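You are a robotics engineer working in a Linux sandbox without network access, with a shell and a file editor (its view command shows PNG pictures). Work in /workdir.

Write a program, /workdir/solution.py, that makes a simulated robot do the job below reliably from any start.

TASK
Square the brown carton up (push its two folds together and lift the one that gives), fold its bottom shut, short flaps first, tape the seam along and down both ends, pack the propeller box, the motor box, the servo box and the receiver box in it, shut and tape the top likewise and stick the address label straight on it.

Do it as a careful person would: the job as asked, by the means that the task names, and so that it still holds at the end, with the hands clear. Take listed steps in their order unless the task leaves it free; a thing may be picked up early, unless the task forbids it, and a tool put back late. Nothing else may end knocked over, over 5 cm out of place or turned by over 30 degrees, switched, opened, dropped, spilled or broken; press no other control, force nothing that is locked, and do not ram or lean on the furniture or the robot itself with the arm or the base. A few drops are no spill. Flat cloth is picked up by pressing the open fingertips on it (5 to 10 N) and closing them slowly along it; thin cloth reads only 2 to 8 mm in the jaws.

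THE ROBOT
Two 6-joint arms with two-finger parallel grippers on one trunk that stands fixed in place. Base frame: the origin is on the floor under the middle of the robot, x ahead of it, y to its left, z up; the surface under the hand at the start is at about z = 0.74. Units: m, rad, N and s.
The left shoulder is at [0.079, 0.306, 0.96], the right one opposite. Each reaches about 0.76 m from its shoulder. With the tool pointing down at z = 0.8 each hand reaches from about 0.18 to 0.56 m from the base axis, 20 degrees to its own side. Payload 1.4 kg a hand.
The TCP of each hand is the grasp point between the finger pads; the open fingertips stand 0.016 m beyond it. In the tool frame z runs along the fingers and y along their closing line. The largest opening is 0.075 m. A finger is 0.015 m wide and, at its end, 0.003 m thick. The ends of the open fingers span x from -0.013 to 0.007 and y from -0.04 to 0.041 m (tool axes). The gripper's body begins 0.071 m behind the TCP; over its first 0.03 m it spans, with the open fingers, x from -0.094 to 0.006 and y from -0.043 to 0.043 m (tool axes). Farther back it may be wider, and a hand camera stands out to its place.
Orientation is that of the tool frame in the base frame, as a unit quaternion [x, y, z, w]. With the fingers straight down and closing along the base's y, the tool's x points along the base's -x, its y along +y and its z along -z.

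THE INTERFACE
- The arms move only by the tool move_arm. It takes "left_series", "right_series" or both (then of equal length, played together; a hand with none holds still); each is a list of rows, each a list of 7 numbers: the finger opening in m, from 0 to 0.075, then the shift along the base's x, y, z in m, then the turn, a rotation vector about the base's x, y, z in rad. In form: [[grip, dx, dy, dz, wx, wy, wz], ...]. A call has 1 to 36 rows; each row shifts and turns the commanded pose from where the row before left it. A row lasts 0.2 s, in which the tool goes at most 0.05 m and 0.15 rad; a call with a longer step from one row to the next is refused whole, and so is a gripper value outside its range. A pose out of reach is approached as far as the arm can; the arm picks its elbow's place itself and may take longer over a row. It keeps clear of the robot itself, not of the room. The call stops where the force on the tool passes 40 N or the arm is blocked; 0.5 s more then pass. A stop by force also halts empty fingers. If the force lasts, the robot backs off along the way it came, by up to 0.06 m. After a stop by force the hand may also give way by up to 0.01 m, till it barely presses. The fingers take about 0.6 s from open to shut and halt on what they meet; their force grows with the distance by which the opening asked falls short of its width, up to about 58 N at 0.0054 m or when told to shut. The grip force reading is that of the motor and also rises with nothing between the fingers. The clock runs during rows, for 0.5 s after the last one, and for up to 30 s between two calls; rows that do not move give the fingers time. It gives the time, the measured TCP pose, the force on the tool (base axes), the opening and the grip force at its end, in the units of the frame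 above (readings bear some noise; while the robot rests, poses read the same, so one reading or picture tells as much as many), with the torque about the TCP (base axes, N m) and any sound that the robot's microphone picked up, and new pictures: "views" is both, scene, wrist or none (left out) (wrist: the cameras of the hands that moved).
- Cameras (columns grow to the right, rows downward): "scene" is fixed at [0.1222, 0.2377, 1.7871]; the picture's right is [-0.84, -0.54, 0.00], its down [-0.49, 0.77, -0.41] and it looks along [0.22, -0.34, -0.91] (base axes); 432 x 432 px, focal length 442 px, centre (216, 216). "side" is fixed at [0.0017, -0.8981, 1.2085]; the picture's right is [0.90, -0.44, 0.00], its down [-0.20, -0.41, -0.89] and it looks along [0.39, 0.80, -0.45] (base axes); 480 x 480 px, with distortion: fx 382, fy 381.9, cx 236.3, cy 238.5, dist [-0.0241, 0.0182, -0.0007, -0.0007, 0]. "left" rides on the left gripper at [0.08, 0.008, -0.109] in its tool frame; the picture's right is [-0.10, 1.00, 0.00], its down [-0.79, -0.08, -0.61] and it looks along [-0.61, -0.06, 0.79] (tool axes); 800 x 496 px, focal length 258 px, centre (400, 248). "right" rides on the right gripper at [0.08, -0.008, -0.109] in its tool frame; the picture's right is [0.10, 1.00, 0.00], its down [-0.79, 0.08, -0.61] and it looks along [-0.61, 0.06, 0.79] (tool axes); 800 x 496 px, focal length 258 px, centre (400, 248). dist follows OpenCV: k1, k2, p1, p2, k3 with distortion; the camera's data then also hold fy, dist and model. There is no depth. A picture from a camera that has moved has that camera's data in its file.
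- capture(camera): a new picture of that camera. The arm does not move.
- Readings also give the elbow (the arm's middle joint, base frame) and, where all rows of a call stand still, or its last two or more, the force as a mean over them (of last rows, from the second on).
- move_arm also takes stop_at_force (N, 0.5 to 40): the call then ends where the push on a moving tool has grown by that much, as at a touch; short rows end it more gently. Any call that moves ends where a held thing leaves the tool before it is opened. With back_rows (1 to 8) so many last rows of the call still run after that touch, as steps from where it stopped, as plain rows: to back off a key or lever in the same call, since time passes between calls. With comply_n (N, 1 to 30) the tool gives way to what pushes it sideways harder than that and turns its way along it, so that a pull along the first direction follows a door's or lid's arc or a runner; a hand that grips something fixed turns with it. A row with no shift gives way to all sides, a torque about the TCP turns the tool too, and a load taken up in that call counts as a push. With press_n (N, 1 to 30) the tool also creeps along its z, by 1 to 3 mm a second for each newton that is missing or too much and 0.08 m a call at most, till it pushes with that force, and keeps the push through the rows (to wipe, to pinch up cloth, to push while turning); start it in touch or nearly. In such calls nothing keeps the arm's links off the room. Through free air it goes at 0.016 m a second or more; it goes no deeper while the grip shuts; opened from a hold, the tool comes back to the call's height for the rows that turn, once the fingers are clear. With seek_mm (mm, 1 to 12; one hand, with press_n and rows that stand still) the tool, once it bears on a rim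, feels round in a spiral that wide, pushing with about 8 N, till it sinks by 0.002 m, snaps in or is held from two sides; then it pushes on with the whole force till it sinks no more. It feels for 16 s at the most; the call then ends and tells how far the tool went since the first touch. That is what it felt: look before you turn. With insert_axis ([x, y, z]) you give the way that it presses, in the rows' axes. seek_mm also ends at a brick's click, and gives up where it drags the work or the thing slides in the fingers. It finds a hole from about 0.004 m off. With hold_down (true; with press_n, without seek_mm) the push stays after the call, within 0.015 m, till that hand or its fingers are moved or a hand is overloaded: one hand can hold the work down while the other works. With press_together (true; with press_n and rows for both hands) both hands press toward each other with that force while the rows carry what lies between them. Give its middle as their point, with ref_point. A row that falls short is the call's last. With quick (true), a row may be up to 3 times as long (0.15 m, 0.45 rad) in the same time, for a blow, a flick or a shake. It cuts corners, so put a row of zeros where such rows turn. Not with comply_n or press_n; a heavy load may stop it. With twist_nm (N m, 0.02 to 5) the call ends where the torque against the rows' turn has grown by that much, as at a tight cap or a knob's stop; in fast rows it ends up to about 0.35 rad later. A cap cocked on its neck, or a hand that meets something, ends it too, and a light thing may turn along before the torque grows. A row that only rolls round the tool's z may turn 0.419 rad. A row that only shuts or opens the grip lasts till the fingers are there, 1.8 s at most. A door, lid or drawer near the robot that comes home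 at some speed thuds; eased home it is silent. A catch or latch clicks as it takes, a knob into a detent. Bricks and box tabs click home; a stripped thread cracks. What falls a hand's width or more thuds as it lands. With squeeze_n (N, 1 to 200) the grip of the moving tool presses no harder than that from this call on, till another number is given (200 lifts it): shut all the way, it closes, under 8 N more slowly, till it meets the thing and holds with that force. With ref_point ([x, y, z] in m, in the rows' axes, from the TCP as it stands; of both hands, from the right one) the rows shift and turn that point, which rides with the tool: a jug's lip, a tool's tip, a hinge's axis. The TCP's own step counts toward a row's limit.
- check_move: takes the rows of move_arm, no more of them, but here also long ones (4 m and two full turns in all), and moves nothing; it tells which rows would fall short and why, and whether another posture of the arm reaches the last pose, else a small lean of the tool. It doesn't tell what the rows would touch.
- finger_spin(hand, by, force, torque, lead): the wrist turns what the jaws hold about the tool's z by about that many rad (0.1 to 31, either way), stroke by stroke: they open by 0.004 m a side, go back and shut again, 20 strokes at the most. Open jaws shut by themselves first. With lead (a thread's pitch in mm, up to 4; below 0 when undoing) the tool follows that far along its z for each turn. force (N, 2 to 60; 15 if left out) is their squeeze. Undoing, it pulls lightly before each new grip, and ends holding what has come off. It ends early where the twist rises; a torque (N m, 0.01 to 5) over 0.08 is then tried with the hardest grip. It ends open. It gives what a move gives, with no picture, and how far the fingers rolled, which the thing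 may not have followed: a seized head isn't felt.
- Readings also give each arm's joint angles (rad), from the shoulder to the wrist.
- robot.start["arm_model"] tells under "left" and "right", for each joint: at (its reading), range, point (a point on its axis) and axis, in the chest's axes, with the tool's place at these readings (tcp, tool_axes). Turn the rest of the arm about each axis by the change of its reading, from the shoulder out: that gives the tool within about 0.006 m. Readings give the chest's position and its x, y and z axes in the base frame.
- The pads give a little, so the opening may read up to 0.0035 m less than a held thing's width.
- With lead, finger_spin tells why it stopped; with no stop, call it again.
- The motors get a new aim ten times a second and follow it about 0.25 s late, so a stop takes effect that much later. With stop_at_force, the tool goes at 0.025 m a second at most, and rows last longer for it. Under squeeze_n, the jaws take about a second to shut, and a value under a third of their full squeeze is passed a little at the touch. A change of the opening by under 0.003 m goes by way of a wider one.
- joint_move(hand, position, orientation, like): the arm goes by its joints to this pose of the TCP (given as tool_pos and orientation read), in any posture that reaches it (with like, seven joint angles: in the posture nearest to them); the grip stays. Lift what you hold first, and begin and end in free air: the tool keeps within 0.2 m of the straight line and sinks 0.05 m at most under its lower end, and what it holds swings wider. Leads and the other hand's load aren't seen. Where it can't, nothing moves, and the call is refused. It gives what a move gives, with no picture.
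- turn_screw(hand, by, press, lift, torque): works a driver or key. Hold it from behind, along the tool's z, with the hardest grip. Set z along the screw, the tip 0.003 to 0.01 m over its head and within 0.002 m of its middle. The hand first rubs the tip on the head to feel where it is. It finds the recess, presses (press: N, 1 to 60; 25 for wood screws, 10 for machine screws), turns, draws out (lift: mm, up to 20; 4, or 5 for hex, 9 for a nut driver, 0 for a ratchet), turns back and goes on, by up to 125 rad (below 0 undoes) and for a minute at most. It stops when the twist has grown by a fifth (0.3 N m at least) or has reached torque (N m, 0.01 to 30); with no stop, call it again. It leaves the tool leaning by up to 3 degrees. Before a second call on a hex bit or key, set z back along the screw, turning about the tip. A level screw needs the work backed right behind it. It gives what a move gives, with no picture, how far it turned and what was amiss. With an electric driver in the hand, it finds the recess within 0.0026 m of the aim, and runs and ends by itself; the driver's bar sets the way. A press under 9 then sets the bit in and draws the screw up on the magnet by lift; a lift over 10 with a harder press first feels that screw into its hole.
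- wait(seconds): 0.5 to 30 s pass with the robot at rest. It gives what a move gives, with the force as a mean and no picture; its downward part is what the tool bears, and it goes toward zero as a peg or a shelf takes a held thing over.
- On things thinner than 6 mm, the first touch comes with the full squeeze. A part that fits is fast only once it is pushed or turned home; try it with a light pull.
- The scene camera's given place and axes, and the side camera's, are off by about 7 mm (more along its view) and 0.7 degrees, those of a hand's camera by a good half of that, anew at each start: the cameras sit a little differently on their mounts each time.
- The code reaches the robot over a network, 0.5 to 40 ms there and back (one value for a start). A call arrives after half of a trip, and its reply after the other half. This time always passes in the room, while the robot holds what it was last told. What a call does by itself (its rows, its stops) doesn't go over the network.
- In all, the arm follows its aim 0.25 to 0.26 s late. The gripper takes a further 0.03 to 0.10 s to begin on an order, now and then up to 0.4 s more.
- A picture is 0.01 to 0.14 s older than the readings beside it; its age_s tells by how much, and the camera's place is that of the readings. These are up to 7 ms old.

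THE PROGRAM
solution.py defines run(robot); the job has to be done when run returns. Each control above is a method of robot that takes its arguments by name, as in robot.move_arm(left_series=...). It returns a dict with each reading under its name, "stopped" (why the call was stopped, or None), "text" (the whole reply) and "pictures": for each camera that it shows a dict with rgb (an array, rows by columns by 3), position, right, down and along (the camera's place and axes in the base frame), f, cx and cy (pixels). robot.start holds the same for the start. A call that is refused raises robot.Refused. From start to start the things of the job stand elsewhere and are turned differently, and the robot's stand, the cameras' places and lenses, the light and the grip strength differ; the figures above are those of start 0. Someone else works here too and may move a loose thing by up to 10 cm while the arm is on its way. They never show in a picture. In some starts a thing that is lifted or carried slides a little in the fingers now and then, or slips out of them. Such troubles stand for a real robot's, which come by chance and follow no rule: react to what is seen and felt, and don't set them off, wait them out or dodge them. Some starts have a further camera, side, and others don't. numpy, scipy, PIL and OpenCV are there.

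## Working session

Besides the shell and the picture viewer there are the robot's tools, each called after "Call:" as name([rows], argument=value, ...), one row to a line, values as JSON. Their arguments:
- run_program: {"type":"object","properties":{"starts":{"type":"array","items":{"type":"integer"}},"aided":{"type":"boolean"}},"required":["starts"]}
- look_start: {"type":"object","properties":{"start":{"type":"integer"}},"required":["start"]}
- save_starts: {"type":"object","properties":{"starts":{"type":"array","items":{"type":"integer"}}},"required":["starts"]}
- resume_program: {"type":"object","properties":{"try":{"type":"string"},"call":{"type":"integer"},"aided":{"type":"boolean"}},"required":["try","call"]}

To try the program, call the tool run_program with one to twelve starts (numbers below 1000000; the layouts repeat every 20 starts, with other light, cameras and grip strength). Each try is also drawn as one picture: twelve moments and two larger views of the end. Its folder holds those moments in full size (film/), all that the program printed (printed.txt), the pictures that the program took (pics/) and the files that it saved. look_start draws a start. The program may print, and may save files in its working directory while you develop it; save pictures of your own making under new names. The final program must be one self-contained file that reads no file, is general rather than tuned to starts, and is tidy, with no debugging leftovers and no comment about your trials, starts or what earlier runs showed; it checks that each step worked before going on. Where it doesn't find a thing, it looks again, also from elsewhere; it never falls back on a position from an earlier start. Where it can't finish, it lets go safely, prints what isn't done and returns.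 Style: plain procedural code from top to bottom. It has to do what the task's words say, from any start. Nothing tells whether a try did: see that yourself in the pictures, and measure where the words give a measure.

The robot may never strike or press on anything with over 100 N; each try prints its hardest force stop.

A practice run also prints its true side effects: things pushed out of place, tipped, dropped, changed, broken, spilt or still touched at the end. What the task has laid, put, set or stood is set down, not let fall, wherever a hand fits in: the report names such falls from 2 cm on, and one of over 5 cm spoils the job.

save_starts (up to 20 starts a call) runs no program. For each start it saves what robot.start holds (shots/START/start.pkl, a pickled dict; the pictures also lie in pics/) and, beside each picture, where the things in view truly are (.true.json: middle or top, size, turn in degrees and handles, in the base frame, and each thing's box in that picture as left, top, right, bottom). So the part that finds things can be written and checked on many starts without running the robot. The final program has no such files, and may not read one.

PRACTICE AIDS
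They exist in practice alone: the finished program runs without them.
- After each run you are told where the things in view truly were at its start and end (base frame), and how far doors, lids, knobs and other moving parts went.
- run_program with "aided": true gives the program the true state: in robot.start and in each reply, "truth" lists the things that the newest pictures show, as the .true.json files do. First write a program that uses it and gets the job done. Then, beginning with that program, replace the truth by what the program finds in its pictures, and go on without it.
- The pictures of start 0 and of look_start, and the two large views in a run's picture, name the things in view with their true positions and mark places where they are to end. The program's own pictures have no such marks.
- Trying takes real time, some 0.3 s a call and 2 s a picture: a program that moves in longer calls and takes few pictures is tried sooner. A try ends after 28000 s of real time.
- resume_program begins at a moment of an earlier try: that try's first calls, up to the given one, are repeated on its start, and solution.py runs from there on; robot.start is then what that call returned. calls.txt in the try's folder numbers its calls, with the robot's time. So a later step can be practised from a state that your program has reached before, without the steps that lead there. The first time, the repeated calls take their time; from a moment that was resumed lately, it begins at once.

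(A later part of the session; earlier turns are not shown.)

```bash
cd /workdir; ls -R runs | head -50; cut -c1-700 runs/002_start0/printed.txt; cat runs/002_start0/calls.txt | cut -c1-200
```

```text
runs:
002_start0

runs/002_start0:
calls.txt
film
film.png
hello.txt
pics
printed.txt
solution.py

runs/002_start0/film:
00_0s.png
01_0s.png
02_6s.png
03_6s.png
04_8s.png
05_8s.png
06_20s.png
07_20s.png
08_20s.png
09_20s.png
10_20s.png
11_20s.png

runs/002_start0/pics:
000_left.json
000_left.png
000_right.json
000_right.png
000_scene.json
000_scene.png
000_side.json
000_side.png
005_right.json
005_right.png
007_right.json
007_right.png
007_scene.json
007_scene.png
008_right.json
008_right.png
012_scene.json
012_scene.png
/workdir/runs/002_start0 ['.link', 'solution.py', 'printed.txt', 'pics'] True 2
['Refused', 'start']
start 0.0 0.0 [0.2953, -0.2623, 0.9585] [ 0.004  0.008 -1.   ] [-0.8, -0.4, -0.3] None
up 2.1 1.6 [0.297, -0.2619, 1.0068] [ 0.01  0.01 -1.  ] [-0.9, -0.6, -1.6] None
t: 1.6
left_tool_pos: [0.2968, 0.3964, 0.9559]
left_orientation: [-0.005, 1.0, 0.003, -0.006]
left_force: [0.1, -0.4, 0.2]
left_moment: [-0.04, 0.01, 0.02]
left_finger_gap: 0.0749
left_grip_force: 0.0
left_joint angles: [-0.328, 0.108, 0.0, 1.81, 1.234, 1.58, -0.316]
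left_elbow: [0.1068, 0.3155, 1.2201]
right_tool_pos: [0.297, -0.2619, 1.0068]
right_orientation: [-0.003, 1.0, 0.005, 0.005]
right_force: [-0.9, -0.6, -1.6]
right_moment: [0.01, -0.02, 0.02]
right_finger_gap: 0.075
right_grip_force: 0.1
right_joint angles: [0.131, 0.037, 0.0, 1.681, 1.414, 1.562, 0.124]
right_elbow: [0.0911, -0.2962, 1.2258]
right joints allow a turn about the tool's z of: [1.92, -2.269]
chest position: [-0.0001, -0.0001, 0.9602]
chest axes: [[1.0, 0.0, 0.0], [0.0, 1.0, 0.0], [0.0, 0.0, 1.0]]
['stopped', 'text', 't', 'left_tool_pos', 'left_orientation', 'left_force', 'left_moment', 'left_finger_gap', 'left_grip_force', 'left_joint angles', 'left_elbow', 'right_tool_pos', 'right_orientation', 'right_force', 'right_moment', 'right_finger_gap', 'right_grip_force', 'right_joint angles', 'right_elbow', "right joints allow a turn about the tool's z of", 'chest position', 'chest axes', 'truth', 'pictures']
zero 3.4 2.5 [0.2954, -0.262, 1.0074] [ 0.004  0.008 -1.   ] [0.0, -0.8, -1.6] None
zero 4.7 3.5 [0.2954, -0.262, 1.0075] [ 0.006  0.008 -1.   ] [-0.6, -1.6, -2.2] None
zero 5.9 4.4 [0.2955, -0.262, 1.0075] [ 0.006  0.008 -1.   ] [0.4, 0.2, -1.6] None
fw 9.7 6.4 [0.5085, -0.2617, 0.9753] [ 0.23   0.016 -0.973] [-2.9, -0.2, -1.5] None
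t: 6.4
left_tool_pos: [0.2967, 0.3963, 0.9559]
left_orientation: [-0.005, 1.0, 0.003, -0.006]
left_force: [-0.4, -1.0, -0.1]
left_moment: [0.05, 0.0, 0.04]
left_finger_gap: 0.0749
left_grip_force: 0.0
left_joint angles: [-0.326, 0.108, 0.0, 1.81, 1.234, 1.58, -0.316]
left_elbow: [0.1068, 0.3155, 1.2201]
right_tool_pos: [0.5085, -0.2617, 0.9753]
right_orientation: [-0.001, 0.993, 0.008, 0.116]
right_force: [-2.9, -0.2, -1.5]
right_moment: [0.07, 0.01, -0.03]
right_finger_gap: 0.075
right_grip_force: 0.0
right_joint angles: [0.079, 0.71, 0.0, 0.866, 1.335, 1.573, 0.077]
right_elbow: [0.2549, -0.2836, 1.1597]
right joints allow a turn about the tool's z of: [1.92, -2.094]
chest position: [-0.0001, -0.0001, 0.9602]
chest axes: [[1.0, 0.0, 0.0], [0.0, 1.0, 0.0], [0.0, 0.0, 1.0]]
gun 12.9 7.6 [0.4545, -0.3433, 0.972] [ 0.016  0.002 -1.   ] [4.9, -0.9, 1.6] None
gun 16.0 9.2 [0.4473, -0.3664, 0.8749] [-0.006  0.006 -1.   ] [-0.5, 0.9, 0.5] None
{'stopped': None, 'text': 'right hand would fall short: row 1 (row 1: joint 4 at its end (1 is at the shoulder); short by 0.426 m and 0.0 rad; no clear posture reaches the last pose from here)', 'right hand would fall short': 'row 1 (row 1: joint 4 at its end (1 is at the shoulder); short by 0.426 m and 0.0 rad; no clear posture reaches the last pose from here)', 'truth': [{'name': 'brown carton', 'centre': [0.351, -0.188, 0.742], 'size': [0.24, 0.101, 0.004], 'yaw': -103.0, 'tilt': 0, 'foot_top_z': [0.74, 0.743]}, {'name': 'propeller box', 'centre': [0.527, -0.315, 0.757], 'size': [0.14, 0.036, 0.034], 'yaw': -105.0, 'tilt': 0, 'foot_top_z': [0.74, 0.774]}, {'name': 'brown carton inside', '
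wait 28.7 19.8 [0.4493, -0.3674, 0.8726] [ 0.004  0.004 -1.   ] [0.1, 0.4, 1.1] None
dict_keys(['stopped', 'text', 'taken', 'truth', 'pictures'])
29.693018674850464
1 1.6 s move_arm
2 2.5 s move_arm
3 3.5 s move_arm
4 4.4 s move_arm
5 6.4 s move_arm
6 7.6 s move_arm
7 9.2 s move_arm
8 9.2 s check_move
9 19.8 s wait
10 19.8 s capture
```

```bash
cd /workdir; python3 -c "
from PIL import Image
im=Image.open('runs/002_start0/pics/005_right.png').rotate(180); im.resize((1600,992),Image.LANCZOS).save('tmp/a.png')
im=Image.open('runs/002_start0/pics/008_right.png').rotate(180); im.resize((1600,992),Image.LANCZOS).save('tmp/b.png')
"; python3 -c "
from PIL import Image
import glob
print([Image.open(f).size for f in glob.glob('/workdir/runs/002_start0/film/*')[:2]], Image.open('/workdir/runs/002_start0/film.png').size)"; grep -n "^gun" -A0 runs/002_start0/printed.txt
```

```text
[(640, 400), (640, 400)] (1280, 1000)
50:gun 12.9 7.6 [0.4545, -0.3433, 0.972] [ 0.016  0.002 -1.   ] [4.9, -0.9, 1.6] None
51:gun 16.0 9.2 [0.4473, -0.3664, 0.8749] [-0.006  0.006 -1.   ] [-0.5, 0.9, 0.5] None
```

View /workdir/tmp/a.png

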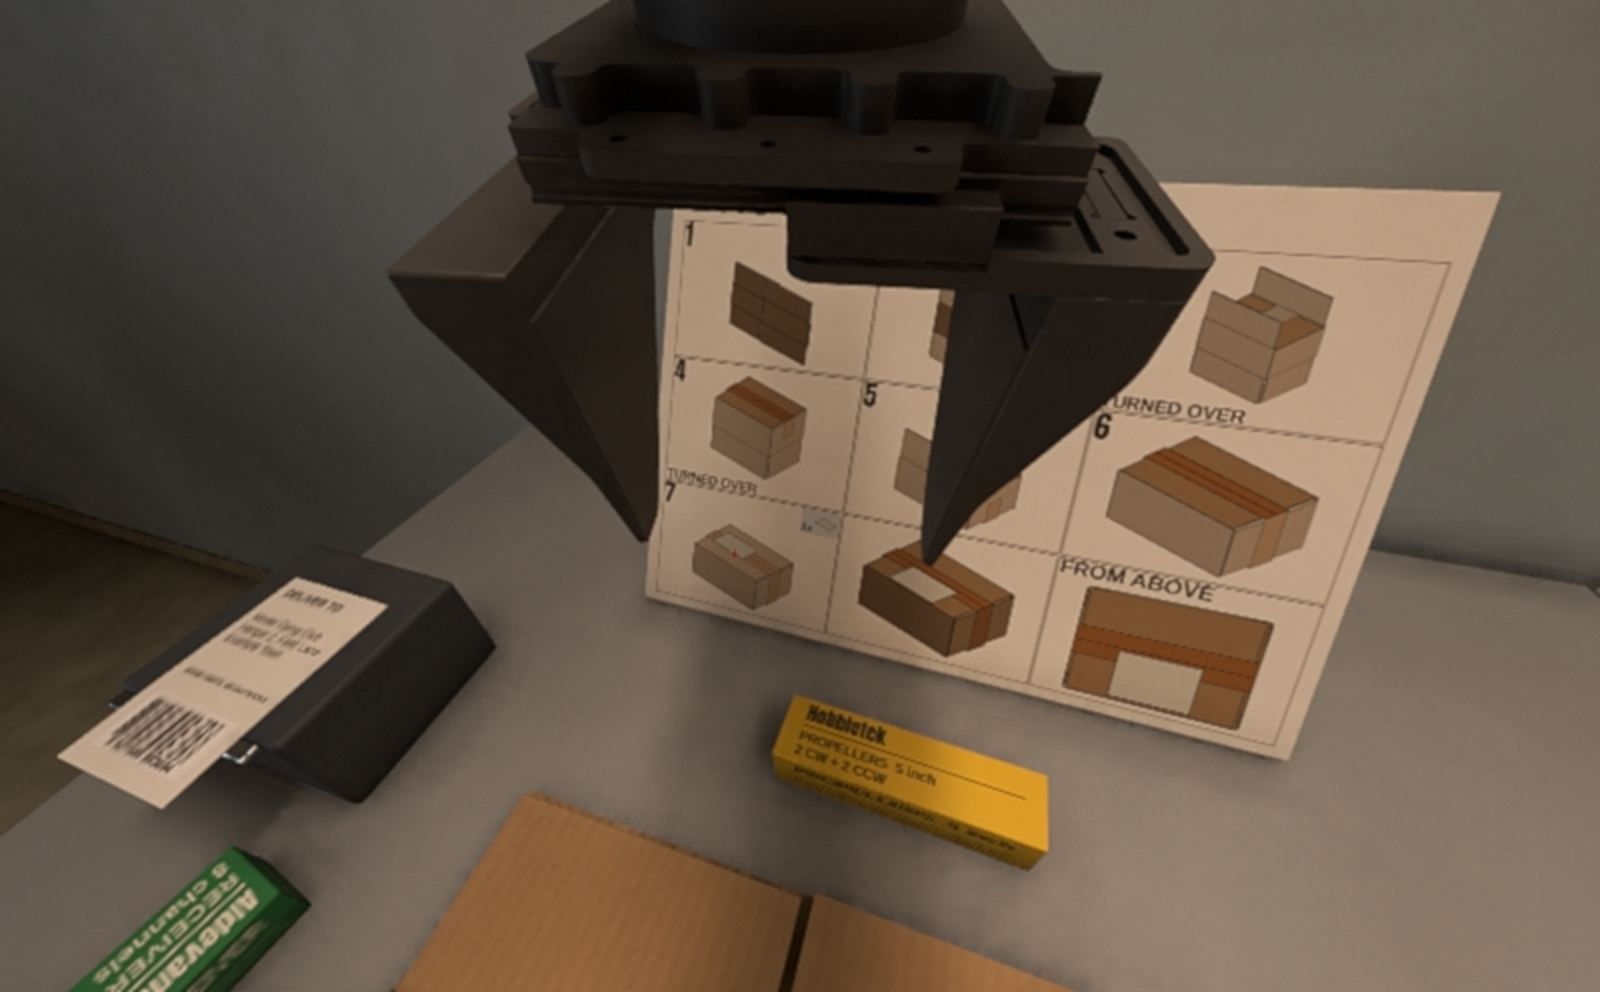

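View /workdir/runs/002_start0/film.png

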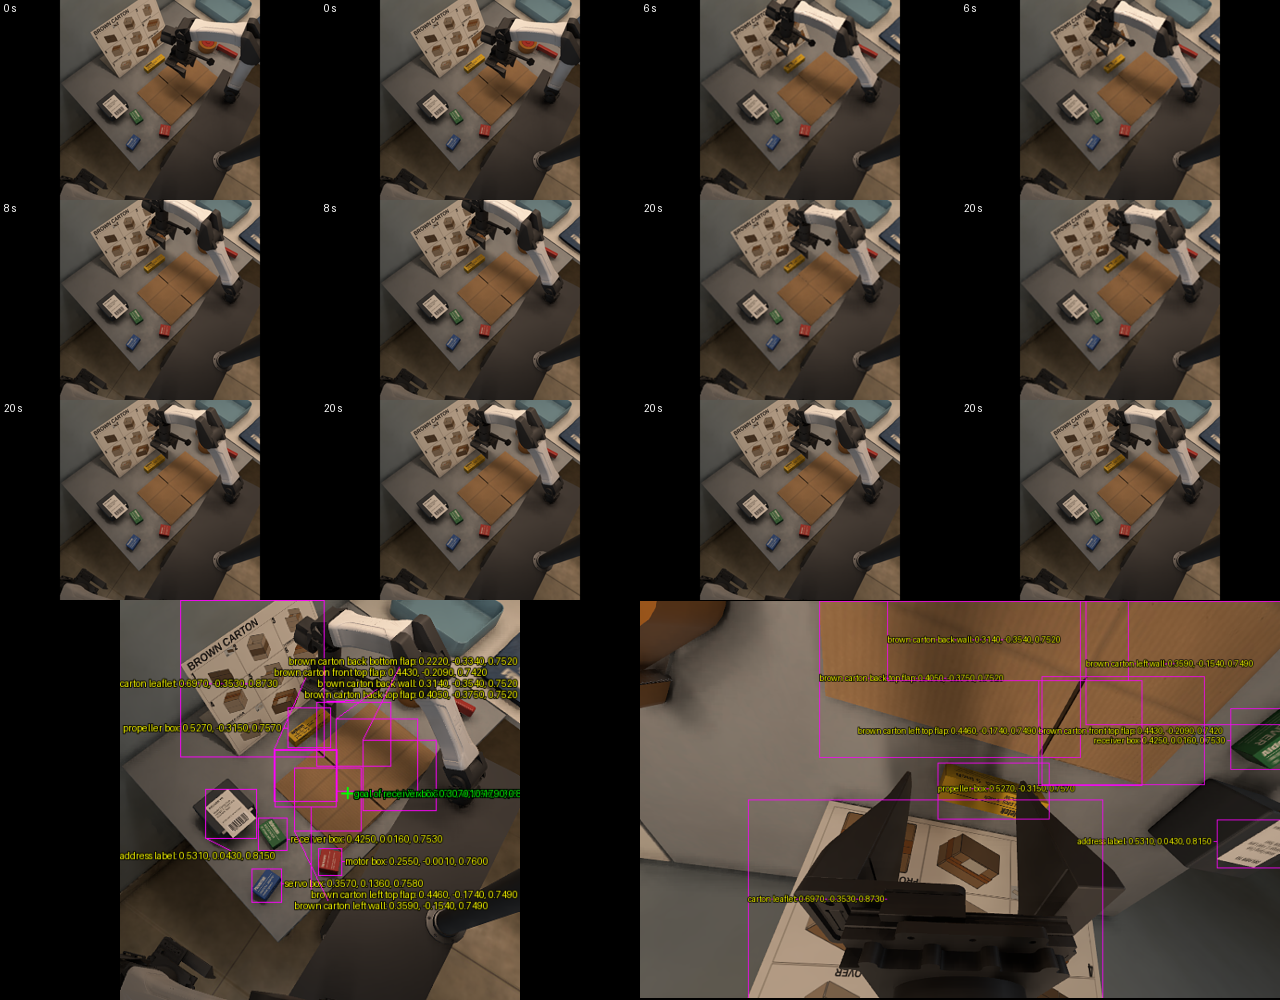

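```bash
mkdir -p /workdir/dev && cd /workdir && cat > dev/core.py <<'EOF'
import numpy as np
import cv2
from scipy.spatial.transform import Rotation
from scipy.optimize import least_squares

TABLE = 0.74
OPEN = 0.075
HANDS = ("left", "right")
X, Y, Z = np.eye(3)
S = {}


def unit(v):
    v = np.asarray(v, float)
    return v / np.linalg.norm(v)


def turn(vec):
    return Rotation.from_rotvec(vec).as_matrix()


def rot(axis, degrees):
    return turn(unit(axis) * np.radians(degrees))


def rotvec(R):
    return Rotation.from_matrix(R).as_rotvec()


def pose(p, R=np.eye(3)):
    T = np.eye(4)
    T[:3, :3] = R
    T[:3, 3] = p
    return T


def inv(T):
    return pose(-T[:3, :3].T @ T[:3, 3], T[:3, :3].T)


def apply(T, points):
    return np.asarray(points, float) @ T[:3, :3].T + T[:3, 3]


def shifted(T, d):
    return pose(T[:3, 3] + d, T[:3, :3])


def aim(z, x):
    """Tool axes with the fingers along z and the camera side toward x."""
    z = unit(z)
    y = unit(np.cross(z, x))
    return np.column_stack([np.cross(y, z), y, z])


def blend(A, B, s):
    return pose(A[:3, 3] + s * (B[:3, 3] - A[:3, 3]), turn(s * rotvec(B[:3, :3] @ A[:3, :3].T)) @ A[:3, :3])


def apart(A, B):
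    return np.linalg.norm(B[:3, 3] - A[:3, 3]), np.linalg.norm(rotvec(B[:3, :3] @ A[:3, :3].T))


BASE = {"left": np.array([0.06, 0.3, 0.96]), "right": np.array([0.06, -0.3, 0.96])}
WRIST = np.array([-0.0445, 0.0, -0.1665])
UPPER, FORE, KINK, NECK = 0.264, 0.2523, 0.2403, 0.074
LIMITS = np.array([[-2.5, 2.5], [-1.536, 2.059], [0.035, 3.054], [-1.536, 1.536], [-1.536, 1.536], [-2.059, 2.059]])


def joints(hand, T):
    """Joint angles for a tool pose, and how far (rad) they stay from their ends; below 0 it is out of reach."""
    w = apply(T, WRIST) - BASE[hand]
    yaw = np.arctan2(w[1], w[0])
    R = turn(-yaw * Z) @ T[:3, :3]
    side = np.arcsin(np.clip(R[1, 2], -1, 1))
    pitch = np.arctan2(R[0, 2], R[2, 2])
    if pitch < -0.5:
        pitch += 2 * np.pi
    local = (turn(pitch * Y) @ turn(-side * X)).T @ R
    roll = np.arctan2(local[1, 0], local[0, 0])
    r = np.hypot(w[0], w[1]) - 0.02 - NECK * np.sin(pitch)
    h = w[2] - NECK * np.cos(pitch)
    c = (r * r + h * h - UPPER ** 2 - FORE ** 2) / (2 * UPPER * FORE)
    bend = np.arccos(np.clip(c, -1, 1))
    shoulder = np.arctan2(r, h) - np.arctan2(FORE * np.sin(bend), UPPER + FORE * np.cos(bend))
    q = np.array([yaw, shoulder, bend + KINK, pitch - shoulder - bend - KINK, side, roll])
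    room = min((q - LIMITS[:, 0]).min(), (LIMITS[:, 1] - q).min(), (0.97 - c) * 2)
    return q, room


def links(hand, q):
    """Shoulder, elbow, the two wrist points and the tool pose for these joint angles."""
    Rz = turn(q[0] * Z)
    shoulder = BASE[hand] + Rz @ (0.02 * X)
    elbow = shoulder + Rz @ turn(q[1] * Y) @ (UPPER * Z)
    first = elbow + Rz @ turn((q[1] + q[2] - KINK) * Y) @ (FORE * Z)
    R = Rz @ turn((q[1] + q[2] + q[3]) * Y)
    second = first + R @ (NECK * Z)
    R = R @ turn(-q[4] * X) @ turn(q[5] * Z)
    return shoulder, elbow, first, second, pose(second - R @ WRIST, R)
EOF
cat > dev/t_kin.py <<'EOF'
from core import *
import pickle
np.set_printoptions(precision=4,suppress=True)
for i in (0,1,6,7):
    d=pickle.load(open(f'/workdir/shots/{i}/start.pkl','rb'))
    for h in HANDS:
        T=pose(d[h+'_tool_pos'],Rotation.from_quat(d[h+'_orientation']).as_matrix())
        q,room=joints(h,T); print(h,q,d[h+'_joint angles'],round(room,2), apart(links(h,q)[-1],T), links(h,q)[1]-d[h+'_elbow'])
EOF
cd dev; python3 t_kin.py
```

```text
left [0.3263 0.1077 1.8087 1.2328 0.0089 0.3163] [-0.326, 0.108, 0.0, 1.81, 1.234, 1.58, -0.316] 0.3 (np.float64(2.0770370905276122e-16), np.float64(8.239537502646341e-16)) [-0.001   0.      0.0024]
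right [0.1308 0.0382 1.8707 1.2277 0.0074 0.1228] [0.131, 0.037, 0.0, 1.873, 1.227, 1.564, 0.124] 0.31 (np.float64(1.2412670766236366e-16), np.float64(6.355507300003613e-17)) [-0.0013  0.0001 -0.002 ]
left [0.7994 0.0446 1.7056 1.3857 0.0056 0.7914] [-0.799, 0.044, 0.0, 1.707, 1.384, 1.576, -0.792] 0.15 (np.float64(1.594436429147036e-16), np.float64(2.620768786340431e-16)) [-0.0001  0.0021 -0.0017]
right [-0.3611  0.1042  1.8107  1.2328 -0.0065 -0.3491] [-0.363, 0.105, 0.0, 1.812, 1.232, 1.578, -0.351] 0.3 (np.float64(1.2412670766236366e-16), np.float64(2.928742347871892e-16)) [ 0.0017  0.0033 -0.0001]
left [-0.3225  0.2938  1.5697  1.2712 -0.0083 -0.3125] [0.323, 0.293, 0.0, 1.571, 1.271, 1.562, 0.314] 0.26 (np.float64(1.1443916996305594e-16), np.float64(5.656437762169375e-16)) [-0.0001  0.0025 -0.0023]
right [-0.5733  0.0689  1.7285  1.346  -0.0083 -0.5653] [-0.574, 0.068, 0.0, 1.73, 1.347, 1.578, -0.567] 0.19 (np.float64(1.2412670766236366e-16), np.float64(4.7606975480514154e-17)) [0.0009 0.0013 0.0006]
left [-0.5735  0.3342  1.4203  1.3801 -0.0073 -0.5655] [0.574, 0.332, 0.0, 1.424, 1.377, 1.562, 0.565] 0.16 (np.float64(2.2887833992611187e-16), np.float64(1.8170029583806055e-16)) [-0.0014 -0.0024 -0.0009]
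right [ 0.718   0.1979  1.5175  1.4191 -0.0009  0.708 ] [0.719, 0.197, 0.0, 1.518, 1.419, 1.571, 0.709] 0.12 (np.float64(1.0007415106216802e-16), np.float64(4.864379624592029e-17)) [ 0.0012 -0.0001  0.0005]
```

```bash
cd /workdir && cat > dev/motion.py <<'EOF'
from core import *


class Trouble(Exception):
    """A step did not work."""


def measured(hand):
    r = S["reading"]
    return pose(r[hand + "_tool_pos"], Rotation.from_quat(r[hand + "_orientation"]).as_matrix())


def force(hand):
    return np.array(S["reading"][hand + "_force"])


def gap(hand):
    return S["reading"][hand + "_finger_gap"]


def begin(robot):
    S.update(robot=robot, reading=robot.start)
    S["aim"] = {h: measured(h) for h in HANDS}
    S["grip"] = {h: min(OPEN, gap(h)) for h in HANDS}


def line(A, B, speed=0.2, spin=0.65):
    """The poses, one a row, that lead from A to B."""
    d, a = apart(A, B)
    n = max(1, int(np.ceil(max(d / (0.2 * speed), a / (0.2 * spin)) - 1e-6)))
    return [blend(A, B, (i + 1) / n) for i in range(n)]


def route(hand, stops, speed=0.2, spin=0.65):
    rows, last = [], S["aim"][hand]
    for T in stops:
        rows += line(last, T, speed, spin)
        last = T
    return rows


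def play(paths, grips=None, **options):
    """Play one pose a row for each hand in paths. Tells whether all rows ran."""
    n = max(len(p) for p in paths.values())
    paths = {h: list(p) + [p[-1]] * (n - len(p)) for h, p in paths.items()}
    grips = {h: np.broadcast_to((grips or {}).get(h, S["grip"][h]), n) for h in paths}
    for i in range(0, n, 36):
        series = {}
        for h, path in paths.items():
            rows, last = [], S["aim"][h]
            for T, g in zip(path[i:i + 36], grips[h][i:]):
                rows.append([float(v) for v in (g, *(T[:3, 3] - last[:3, 3]), *rotvec(T[:3, :3] @ last[:3, :3].T))])
                last = T
            series[h + "_series"] = rows
            S["aim"][h], S["grip"][h] = last, rows[-1][0]
        S["reading"] = r = S["robot"].move_arm(**series, **options)
        if r["stopped"] or "short" in r["text"]:
            for h in paths:
                S["aim"][h] = measured(h)
            return False
    return True


def go(hand, *stops, grip=None, speed=0.2, spin=0.65, **options):
    return play({hand: route(hand, stops, speed, spin)}, None if grip is None else {hand: grip}, **options)


def go_both(left, right, grips=None, speed=0.2, spin=0.65, **options):
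    """Take both hands through their lists of poses, in step."""
    paths, last = {h: [] for h in HANDS}, dict(S["aim"])
    for pair in zip(left, right):
        n = max(len(line(last[h], T, speed, spin)) for h, T in zip(HANDS, pair))
        for h, T in zip(HANDS, pair):
            paths[h] += [blend(last[h], T, (i + 1) / n) for i in range(n)]
            last[h] = T
    return play(paths, grips, **options)
EOF
cat > dev/devtools.py <<'EOF'
"""Development only: logging wrapper round the robot."""
import pickle, time, numpy as np
from core import *
from motion import *
np.set_printoptions(precision=4, suppress=True, linewidth=200)
KNOWN=('t','left_','right_','chest','truth','pictures','text','stopped','taken','left joints allow','right joints allow')
class Logged:
    def __init__(s, robot):
        s.r=robot; s.start=robot.start; s.Refused=robot.Refused; s.log=[]; s.n=0; s.t0=time.time()
        s.keep('start',{},robot.start)
    def keep(s,name,kw,r):
        e={k:v for k,v in r.items() if k!='pictures'}
        e['pictures']={c:{k:v for k,v in p.items() if k!='rgb'} for c,p in r.get('pictures',{}).items()}
        with open('log.pkl','ab') as f: pickle.dump((s.n,name,kw,e,{h:T.copy() for h,T in S.get('aim',{}).items()}),f)
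        if 'truth' in r: S['truth']=r['truth']
    def __getattr__(s,name):
        f=getattr(s.r,name)
        def g(**kw):
            r=f(**kw); s.n+=1; s.keep(name,kw,r)
            if name!='capture':
                extra={k:v for k,v in r.items() if not (k=='t' or k.startswith(KNOWN[1:]))}
                out=f"#{s.n} t={r.get('t')} "
                for h in HANDS:
                    if h+'_series' in kw or kw.get('hand')==h:
                        T=pose(r[h+'_tool_pos'],Rotation.from_quat(r[h+'_orientation']).as_matrix()); A=S['aim'][h]
                        out+=f"{h[0].upper()} p={np.round(T[:3,3],3)} e={np.round((T[:3,3]-A[:3,3])*1000).astype(int)} a={np.degrees(apart(A,T)[1]):.1f} F={r[h+'_force']} g={r[h+'_finger_gap']} "
                if r.get('stopped'): out+=' STOP '+str(r['stopped'])
                if extra: out+=' '+str(extra)
                print(out)
            return r
        return g
def thing(name):
    for t in S['truth']:
        if t['name']==name: return t
def angles(tag=''):
    print('   ',tag,{t['name'].replace('brown carton ','').replace(' flap','').replace('bottom','b').replace('top','t'):t['now'] for t in S['truth'] if 'now' in t}, {k:v for k,v in (thing('brown carton') or {}).items() if k in('centre','yaw','tilt')})
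def snap(*cams):
    out=[S['robot'].capture(camera=c) for c in cams]
    print('    pics',S['robot'].n,cams)
    return [o['pictures'][c] for o,c in zip(out,cams)]
EOF
cat > solution.py <<'EOF'
import sys; sys.path.insert(0,'/workdir/dev')
from devtools import *
def run(robot):
    begin(Logged(robot))
    D=aim(-Z,-X)
    # look at the gun and the feeder
    go_both([pose([0.42,0.12,0.95],aim([0.3,-0.1,-1],[-1,0.3,0]))],[pose([0.30,-0.58,0.93],aim([0,0,-1],[-1,0.3,0]))])
    snap('left','right','scene')
    go_both([pose([0.42,0.07,0.84],aim([1,-0.25,-0.35],[0,0,1])@rot(Z,180))][:0] or [pose([0.43,0.08,0.86],aim([0.6,-0.1,-1],[-1,0.3,0]))],[pose([0.40,-0.58,0.86],aim([0,0,-1],[-1,0.3,0]))])
    snap('left','right')
    go_both([pose([0.36,0.1,0.95],D)],[pose([0.38,-0.50,0.84],aim([0.0,-0.5,-1],[-0.3,1,0]))])
    snap('left','right')
    go_both([pose([0.36,0.0,0.95],aim([0.0,-1,-0.6],[0,0,-1]))][:0] or [pose([0.33,0.0,0.95],aim([0.0,-1,-0.3],[-1,0,0]))],[pose([0.38,-0.14,0.92],D)])
    snap('left','right','scene','side')
    go('right',pose([0.38,-0.14,0.92],rot(Z,80)@D),grip=0)
    snap('left','right','scene','side')
EOF
```

```text
(no output)
```

Call:
run_program(starts=[0], aided=true)

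```text
start 0: the program ran to its end; ended at 13 s after 20 calls; force stops 0; side effects: none; picture: runs/003_start0/film.png
truly, at the start (base frame, m): brown carton middle [0.351, -0.188, 0.742], turned -103.0 degrees; propeller box middle [0.527, -0.315, 0.757], turned -105.0 degrees; brown carton inside top [0.307, -0.179, 0.828], turned -103.0 degrees; motor box middle [0.255, -0.001, 0.76], turned -68.0 degrees; servo box middle [0.357, 0.136, 0.758], turned -91.0 degrees; receiver box middle [0.425, 0.016, 0.753], turned 159.0 degrees; address label middle [0.531, 0.043, 0.815], turned -103.0 degrees; brown carton back wall middle [0.314, -0.354, 0.752], turned to 178.0 degrees (shut 90.0, open 0.0); brown carton back bottom flap middle [0.222, -0.334, 0.752], turned to 0.0 degrees (shut 90.0, open 0.0); brown carton front bottom flap middle [0.259, -0.168, 0.742], turned to 0.0 degrees (shut 90.0, open 0.0); brown carton left wall middle [0.359, -0.154, 0.749], turned to 2.0 degrees (shut 90.0, open 0.0); brown carton left bottom flap middle [0.271, -0.134, 0.749], turned to 0.0 degrees (shut 90.0, open 0.0); brown carton right wall middle [0.306, -0.389, 0.745], turned to 2.0 degrees (shut 90.0, open 0.0); brown carton right bottom flap middle [0.218, -0.369, 0.745], turned to -0.0 degrees (shut 90.0, open 0.0); brown carton back top flap middle [0.405, -0.375, 0.752], turned to 0.0 degrees (shut 90.0, open 0.0); brown carton front top flap middle [0.443, -0.209, 0.742], turned to 0.0 degrees (shut 90.0, open 0.0)
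truly, at the end (base frame, m): brown carton middle [0.351, -0.188, 0.742], turned -103.0 degrees; propeller box middle [0.527, -0.315, 0.757], turned -105.0 degrees; brown carton inside top [0.307, -0.179, 0.828], turned -103.0 degrees; motor box middle [0.255, -0.001, 0.76], turned -68.0 degrees; servo box middle [0.357, 0.136, 0.758], turned -91.0 degrees; receiver box middle [0.425, 0.016, 0.753], turned 159.0 degrees; address label middle [0.531, 0.043, 0.815], turned -103.0 degrees; brown carton left wall middle [0.359, -0.154, 0.749], turned to 2.0 degrees (shut 90.0, open 0.0); brown carton left top flap middle [0.446, -0.174, 0.749], turned to 0.0 degrees (shut 90.0, open 0.0); brown carton front top flap middle [0.443, -0.209, 0.742], turned to 0.0 degrees (shut 90.0, open 0.0); brown carton left bottom flap middle [0.271, -0.134, 0.749], turned to 0.0 degrees (shut 90.0, open 0.0); brown carton front bottom flap middle [0.259, -0.168, 0.742], turned to 0.0 degrees (shut 90.0, open 0.0); brown carton back wall middle [0.314, -0.354, 0.752], turned to 178.0 degrees (shut 90.0, open 0.0); brown carton back top flap middle [0.405, -0.375, 0.752], turned to 0.0 degrees (shut 90.0, open 0.0); label feeder middle [0.557, 0.037, 0.777], turned -103.0 degrees; brown carton back bottom flap middle [0.222, -0.334, 0.752], turned to 0.0 degrees (shut 90.0, open 0.0)
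truly, parts that move: brown carton back wall turns from 90 (shut) to 0 (open) degrees: 178 at the start, 178 to 178 on the way, 178 at the end; brown carton back bottom flap turns from 90 (shut) to 0 (open) degrees: 0 at the start, 0 to 0 on the way, 0 at the end; brown carton front bottom flap turns from 90 (shut) to 0 (open) degrees: 0 at the start, 0 to 0 on the way, 0 at the end; brown carton left wall turns from 90 (shut) to 0 (open) degrees: 2 at the start, 2 to 2 on the way, 2 at the end; brown carton left bottom flap turns from 90 (shut) to 0 (open) degrees: 0 at the start, 0 to 0 on the way, 0 at the end; brown carton right wall turns from 90 (shut) to 0 (open) degrees: 2 at the start, 2 to 2 on the way, 2 at the end; brown carton right bottom flap turns from 90 (shut) to 0 (open) degrees: -0 at the start, -0 to -0 on the way, -0 at the end; brown carton back top flap turns from 90 (shut) to 0 (open) degrees: 0 at the start, 0 to 0 on the way, 0 at the end
#1 t=2.3 L p=[0.417 0.121 0.949] e=[-3  1 -1] a=0.9 F=[-2.9, 1.0, -0.9] g=0.0749 R p=[ 0.301 -0.585  0.929] e=[ 1 -5 -1] a=1.4 F=[-1.9, 1.3, -0.9] g=0.075 
    pics 4 ('left', 'right', 'scene')
#5 t=4.0 L p=[0.429 0.081 0.863] e=[-1  1  3] a=1.3 F=[0.0, -0.4, 1.6] g=0.0749 R p=[ 0.401 -0.582  0.861] e=[ 1 -2  1] a=0.6 F=[-3.8, 2.9, 0.2] g=0.075 
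    pics 7 ('left', 'right')
#8 t=6.5 L p=[0.366 0.099 0.95 ] e=[ 6 -1  0] a=1.8 F=[-3.3, 2.2, -0.9] g=0.0749 R p=[ 0.379 -0.497  0.838] e=[-1  3 -2] a=2.7 F=[2.7, -1.4, -0.4] g=0.075 
    pics 10 ('left', 'right')
#11 t=9.3 L p=[0.327 0.002 0.942] e=[-3  2 -8] a=2.5 F=[0.4, 0.5, 0.7] g=0.0749 R p=[ 0.386 -0.14   0.92 ] e=[6 0 0] a=1.8 F=[-2.0, -0.7, -0.3] g=0.075 
    pics 15 ('left', 'right', 'scene', 'side')
#16 t=12.3 R p=[ 0.38  -0.142  0.92 ] e=[ 0 -2  0] a=1.9 F=[3.0, 2.1, 0.4] g=0.0001 
    pics 20 ('left', 'right', 'scene', 'side')
```

```bash
cd /workdir; cat > dev/mont.py <<'EOF'
"""mont.py RUN cols width item...  item = number[:x0,y0,x1,y1] ; wrist pictures are turned by 180 degrees"""
import sys,glob
from PIL import Image, ImageDraw
run=sorted(glob.glob(f'/workdir/runs/{int(sys.argv[1]):03d}_*'))[0] if sys.argv[1].isdigit() else '/workdir/runs/'+sys.argv[1]
cols=int(sys.argv[2]); W=int(sys.argv[3]); ims=[]
items=sys.argv[4:]
if len(items)==1 and items[0] in('scene','side','left','right','all'):
    items=[f.split('/')[-1][:-4] for f in sorted(glob.glob(run+'/pics/*.png')) if items[0]=='all' or items[0] in f.split('/')[-1]]
for it in items:
    n,_,crop=it.partition(':')
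    fs=sorted(glob.glob(f'{run}/pics/{int(n):03d}_*.png')) if n.isdigit() else sorted(glob.glob(f'{run}/pics/{n}*.png')+glob.glob(f'{run}/{n}*.png'))
    for f in fs:
        im=Image.open(f).convert('RGB')
        if im.width==800: im=im.rotate(180)
        if crop: im=im.crop([int(v) for v in crop.split(',')])
        im=im.resize((W,int(im.height*W/im.width)),Image.LANCZOS)
        ImageDraw.Draw(im).text((3,3),f.split('/')[-1][:-4],fill=(255,255,0)); ims.append(im)
rows=[ims[i:i+cols] for i in range(0,len(ims),cols)]
M=Image.new('RGB',(W*cols,sum(max(i.height for i in r) for r in rows))); y=0
for r in rows:
    for k,i in enumerate(r): M.paste(i,(k*W,y))
    y+=max(i.height for i in r)
M.save('/workdir/tmp/m.png'); print(M.size)
EOF
ls runs/003_start0/pics/*.png | xargs -n1 basename | tr '\n' ' '; python3 dev/mont.py 3 2 800 right
```

```text
000_left.png 000_right.png 000_scene.png 000_side.png 002_left.png 003_right.png 004_scene.png 006_left.png 007_right.png 009_left.png 010_right.png 013_left.png 014_right.png 015_scene.png 016_side.png 018_left.png 019_right.png 020_scene.png 021_side.png (1600, 1488)
```

View /workdir/tmp/m.png

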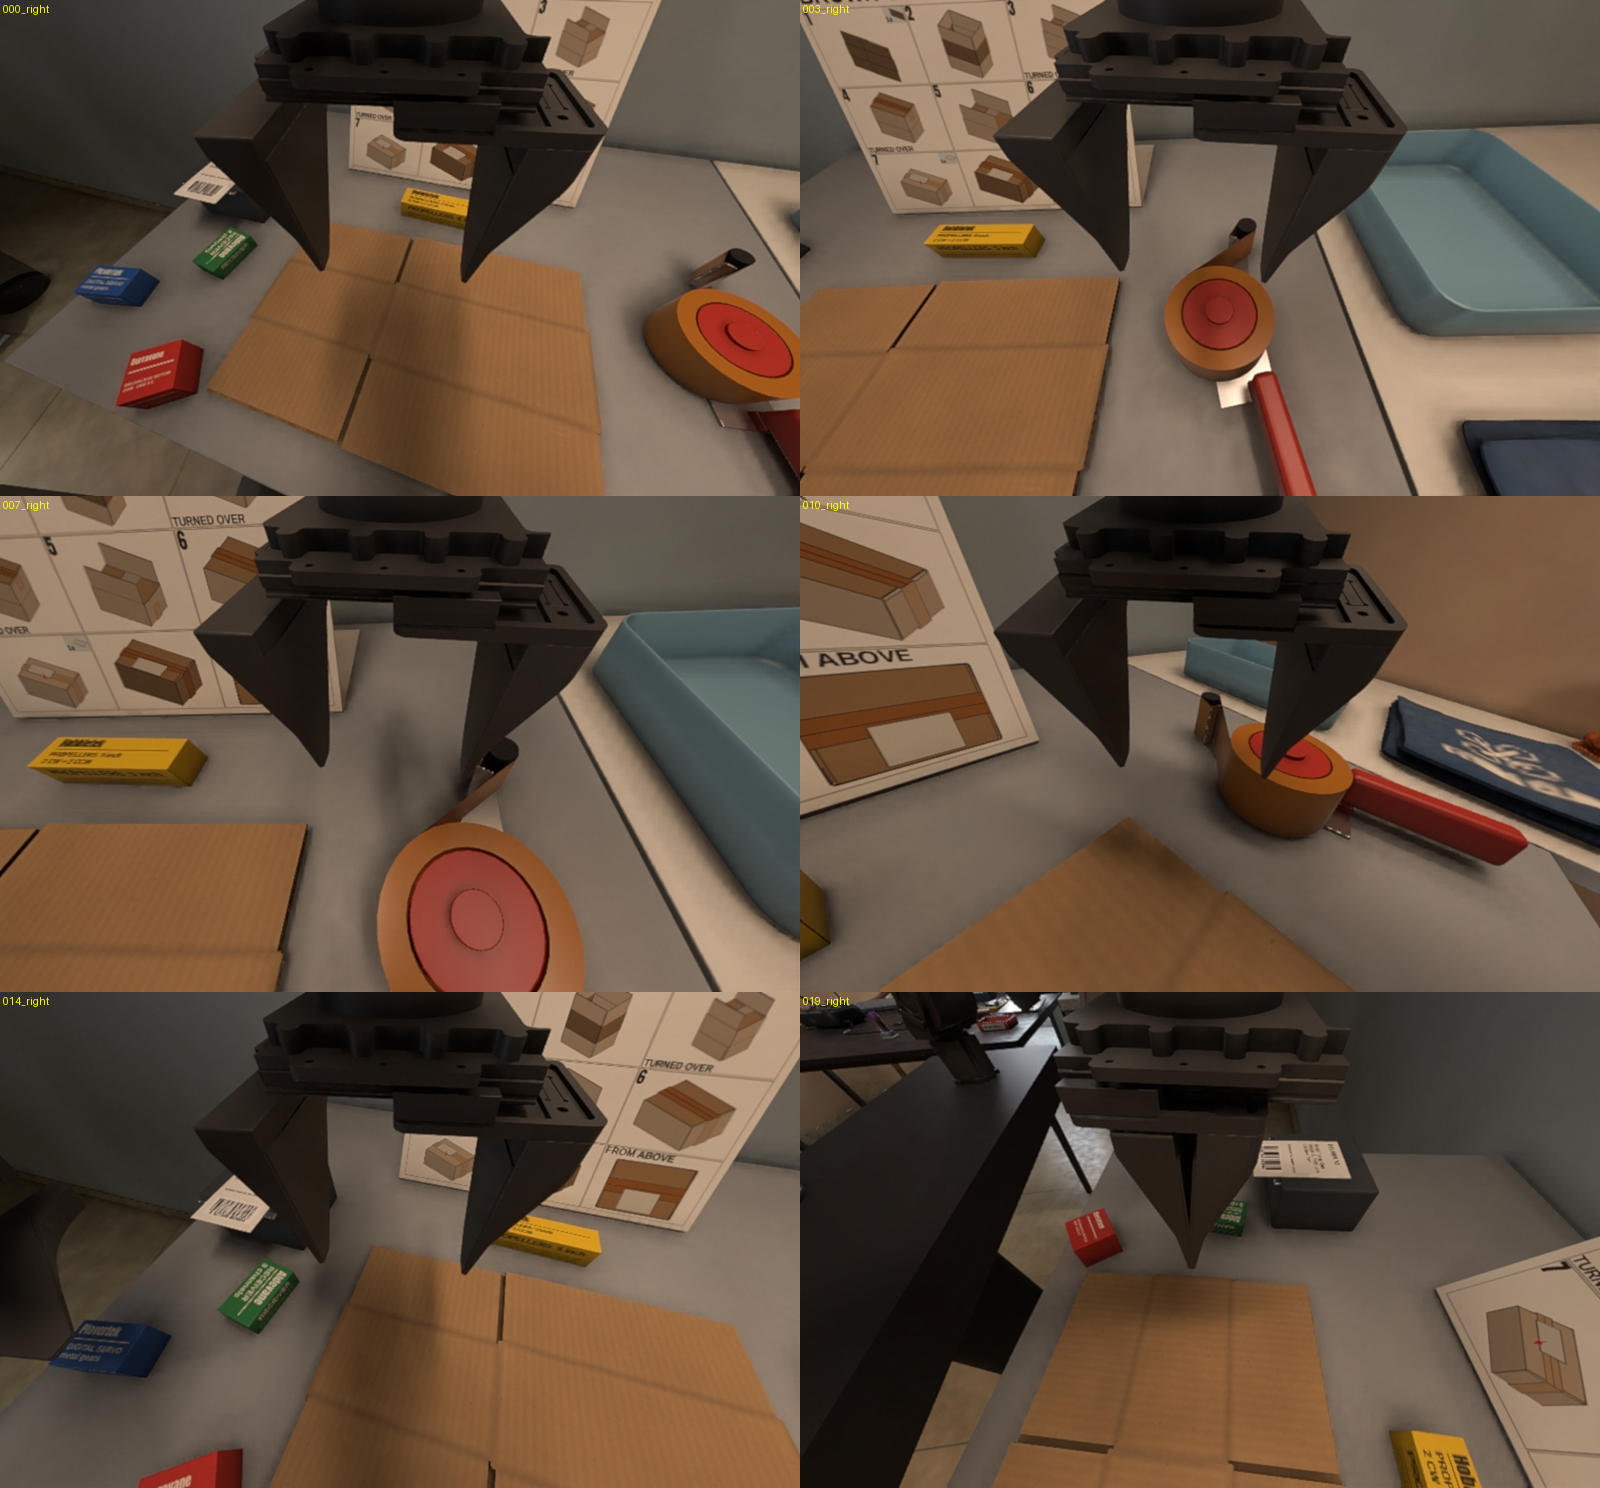

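```bash
cd /workdir; python3 dev/mont.py 3 3 500 3:390,195,490,295 7:430,220,540,330 10:370,175,470,275 0:670,230,780,320 6:250,150,600,450 18:200,50,800,496 16:200,60,400,260 21:200,60,400,260 20:130,90,300,260
```

```text
(1500, 1837)
```

View /workdir/tmp/m.png

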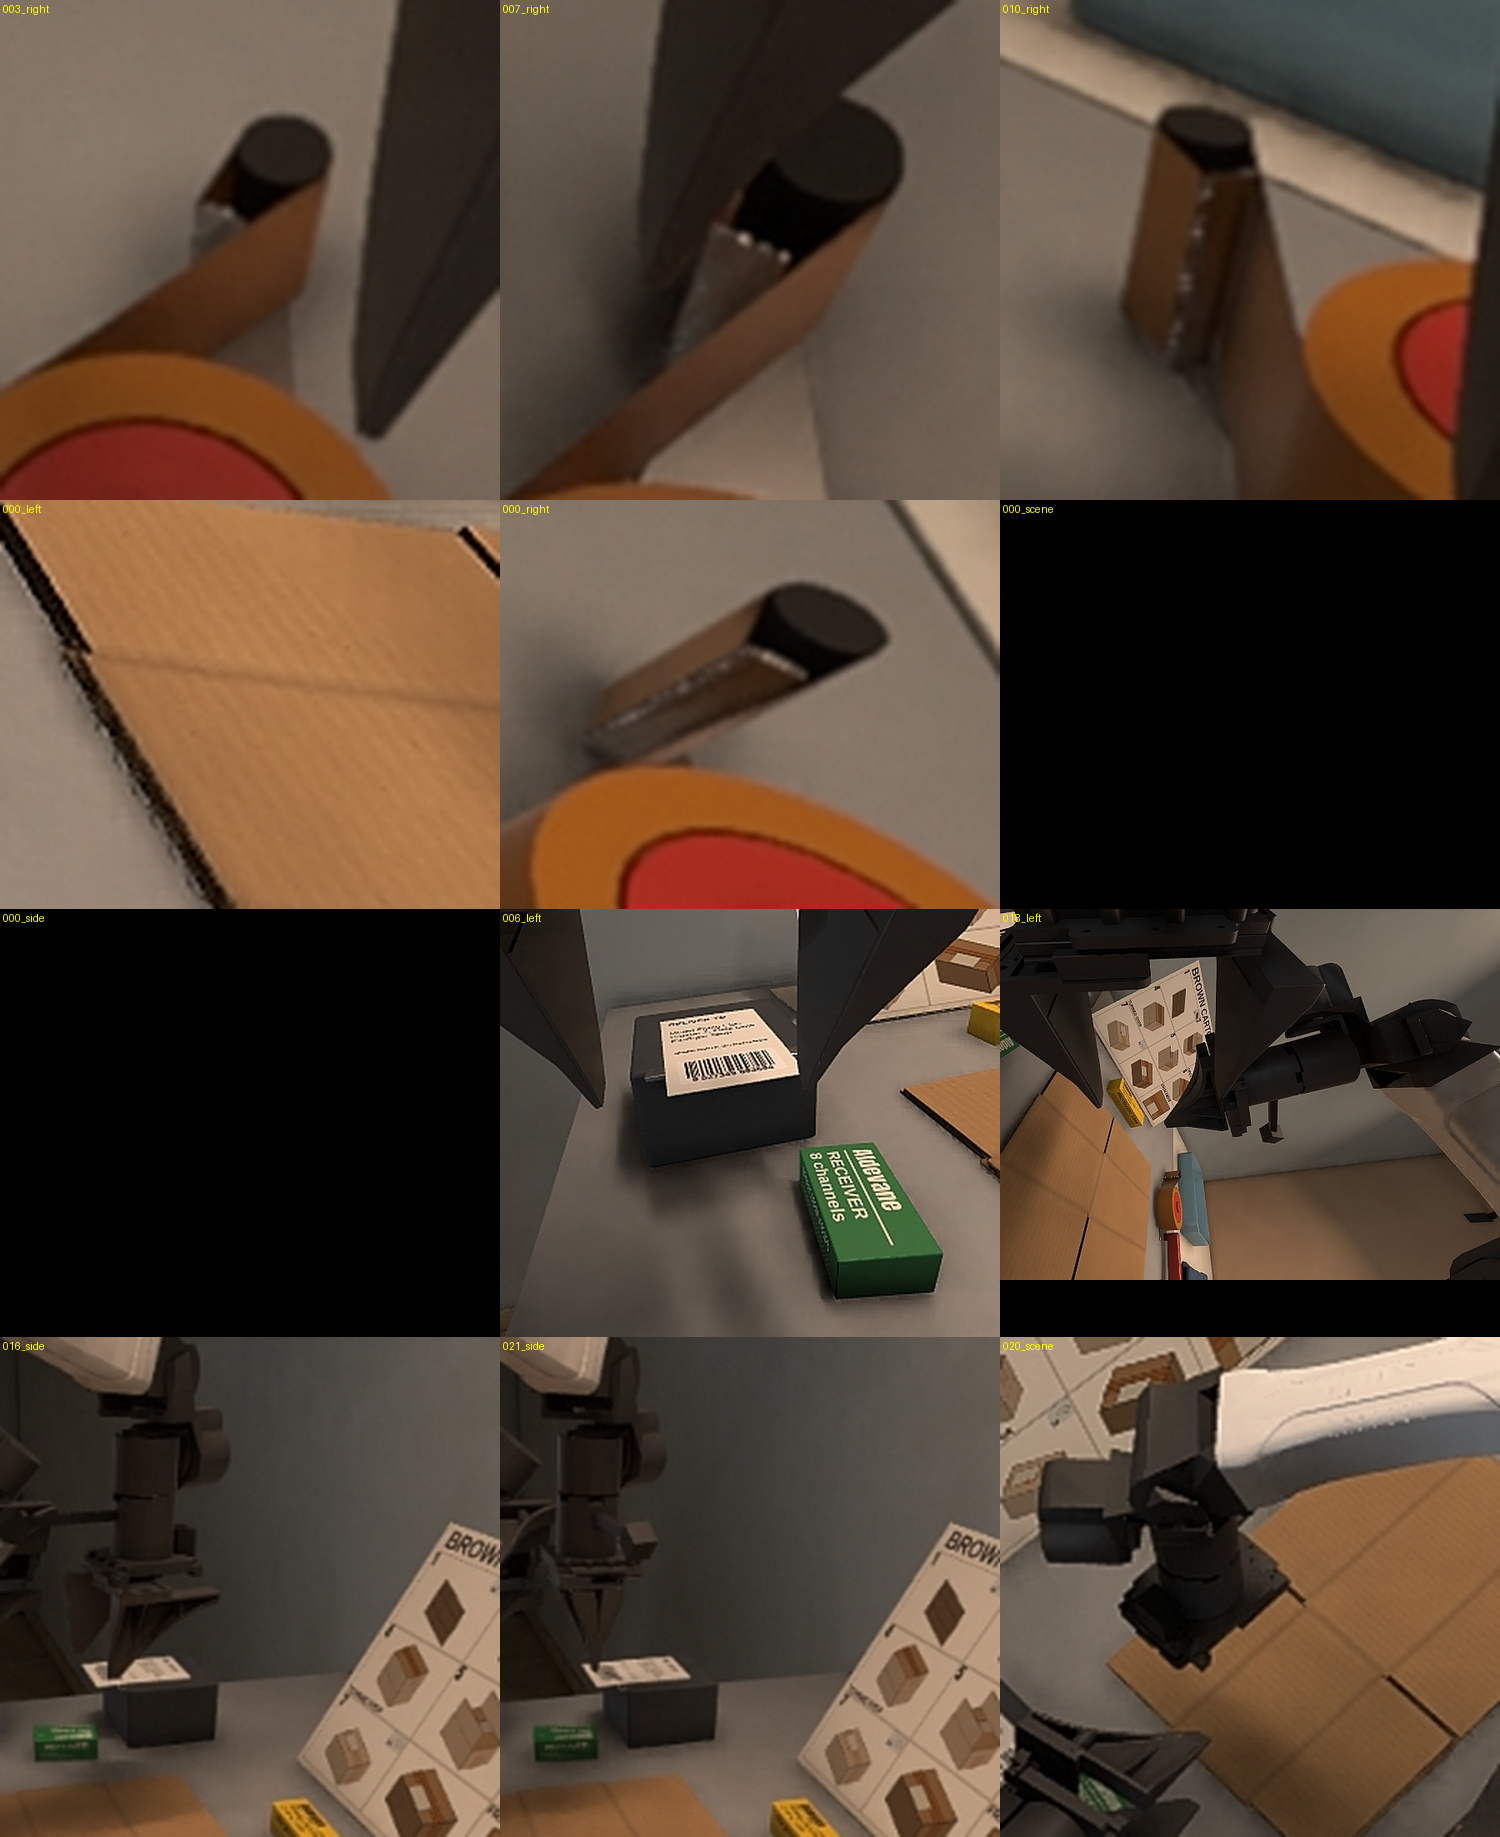

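```bash
cd /workdir; cat > solution.py <<'EOF'
import sys; sys.path.insert(0,'/workdir/dev')
from devtools import *
def run(robot):
    begin(Logged(robot))
    c=thing('brown carton'); yaw=np.radians(c['yaw'])
    a=-np.array([np.cos(yaw),np.sin(yaw),0]); cc=np.cross(a,Z); o=np.array(c['centre']); o[2]=TABLE
    def tip(p,lean):   # lean>0: fingers point toward +a
        R=aim(-Z*np.cos(np.radians(lean))+a*np.sin(np.radians(lean)),-cc)
        return pose(p-R[:,2]*0.016,R)
    Lf=o+0.122*a; Rf=o-0.292*a; hinge=o-0.12*a+0.003*Z
    go_both([tip(Lf+0.02*a+0.12*Z,-25),tip(Lf+0.02*a+0.02*Z,-25)],[tip(Rf-0.02*a+0.12*Z,25),tip(Rf-0.02*a+0.02*Z,25)],grips={'left':0,'right':0})
    snap('left','right')
    zs={}
    for h,p,l in(('left',Lf+0.02*a,-25),('right',Rf-0.02*a,25)):
        for z in (0.01,0.005,0,-0.005,-0.01,-0.015):
            go(h,tip(p+z*Z,l),speed=0.05)
        go(h,tip(p+0.01*Z,l),speed=0.05)
        go(h,tip(p-0.02*Z,l),speed=0.025,stop_at_force=4)
        zs[h]=(measured(h)[:3,3]+0.016*measured(h)[:3,2])[2]-TABLE; print('touch',zs[h], S['reading']['text'][:200])
    snap('left','right')
    zl=zs['left']+0.002; zr=zs['right']+0.002
    go_both([tip(Lf+0.02*a+zl*Z,-25),tip(Lf-0.005*a+zl*Z,-25)],[tip(Rf-0.02*a+zr*Z,25),tip(Rf+0.005*a+zr*Z,25)],speed=0.04)
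    snap('side','left','right'); angles()
    last=0
    for th in (10,25,45,70,90,105):
        Ls=[];Rs=[]
        for t in np.linspace(last,th,5)[1:]:
            r=np.radians(t); rad=0.164
            Rs.append(tip(hinge+rad*(-a*np.cos(r)+Z*np.sin(r))+zr*Z,25+30*min(1,t/60)))
            Ls.append(tip(Lf-0.005*a+zl*Z,-25-25*t/105))
        go_both(Ls,Rs,speed=0.06); last=th
        snap('side'); angles(th)
    go('right',shifted(S['aim']['right'],-0.08*a),speed=0.05)
    snap('side','scene'); angles('free')
    S['robot'].wait(seconds=5); snap('side'); angles('later')
EOF
```

```text
(no output)
```

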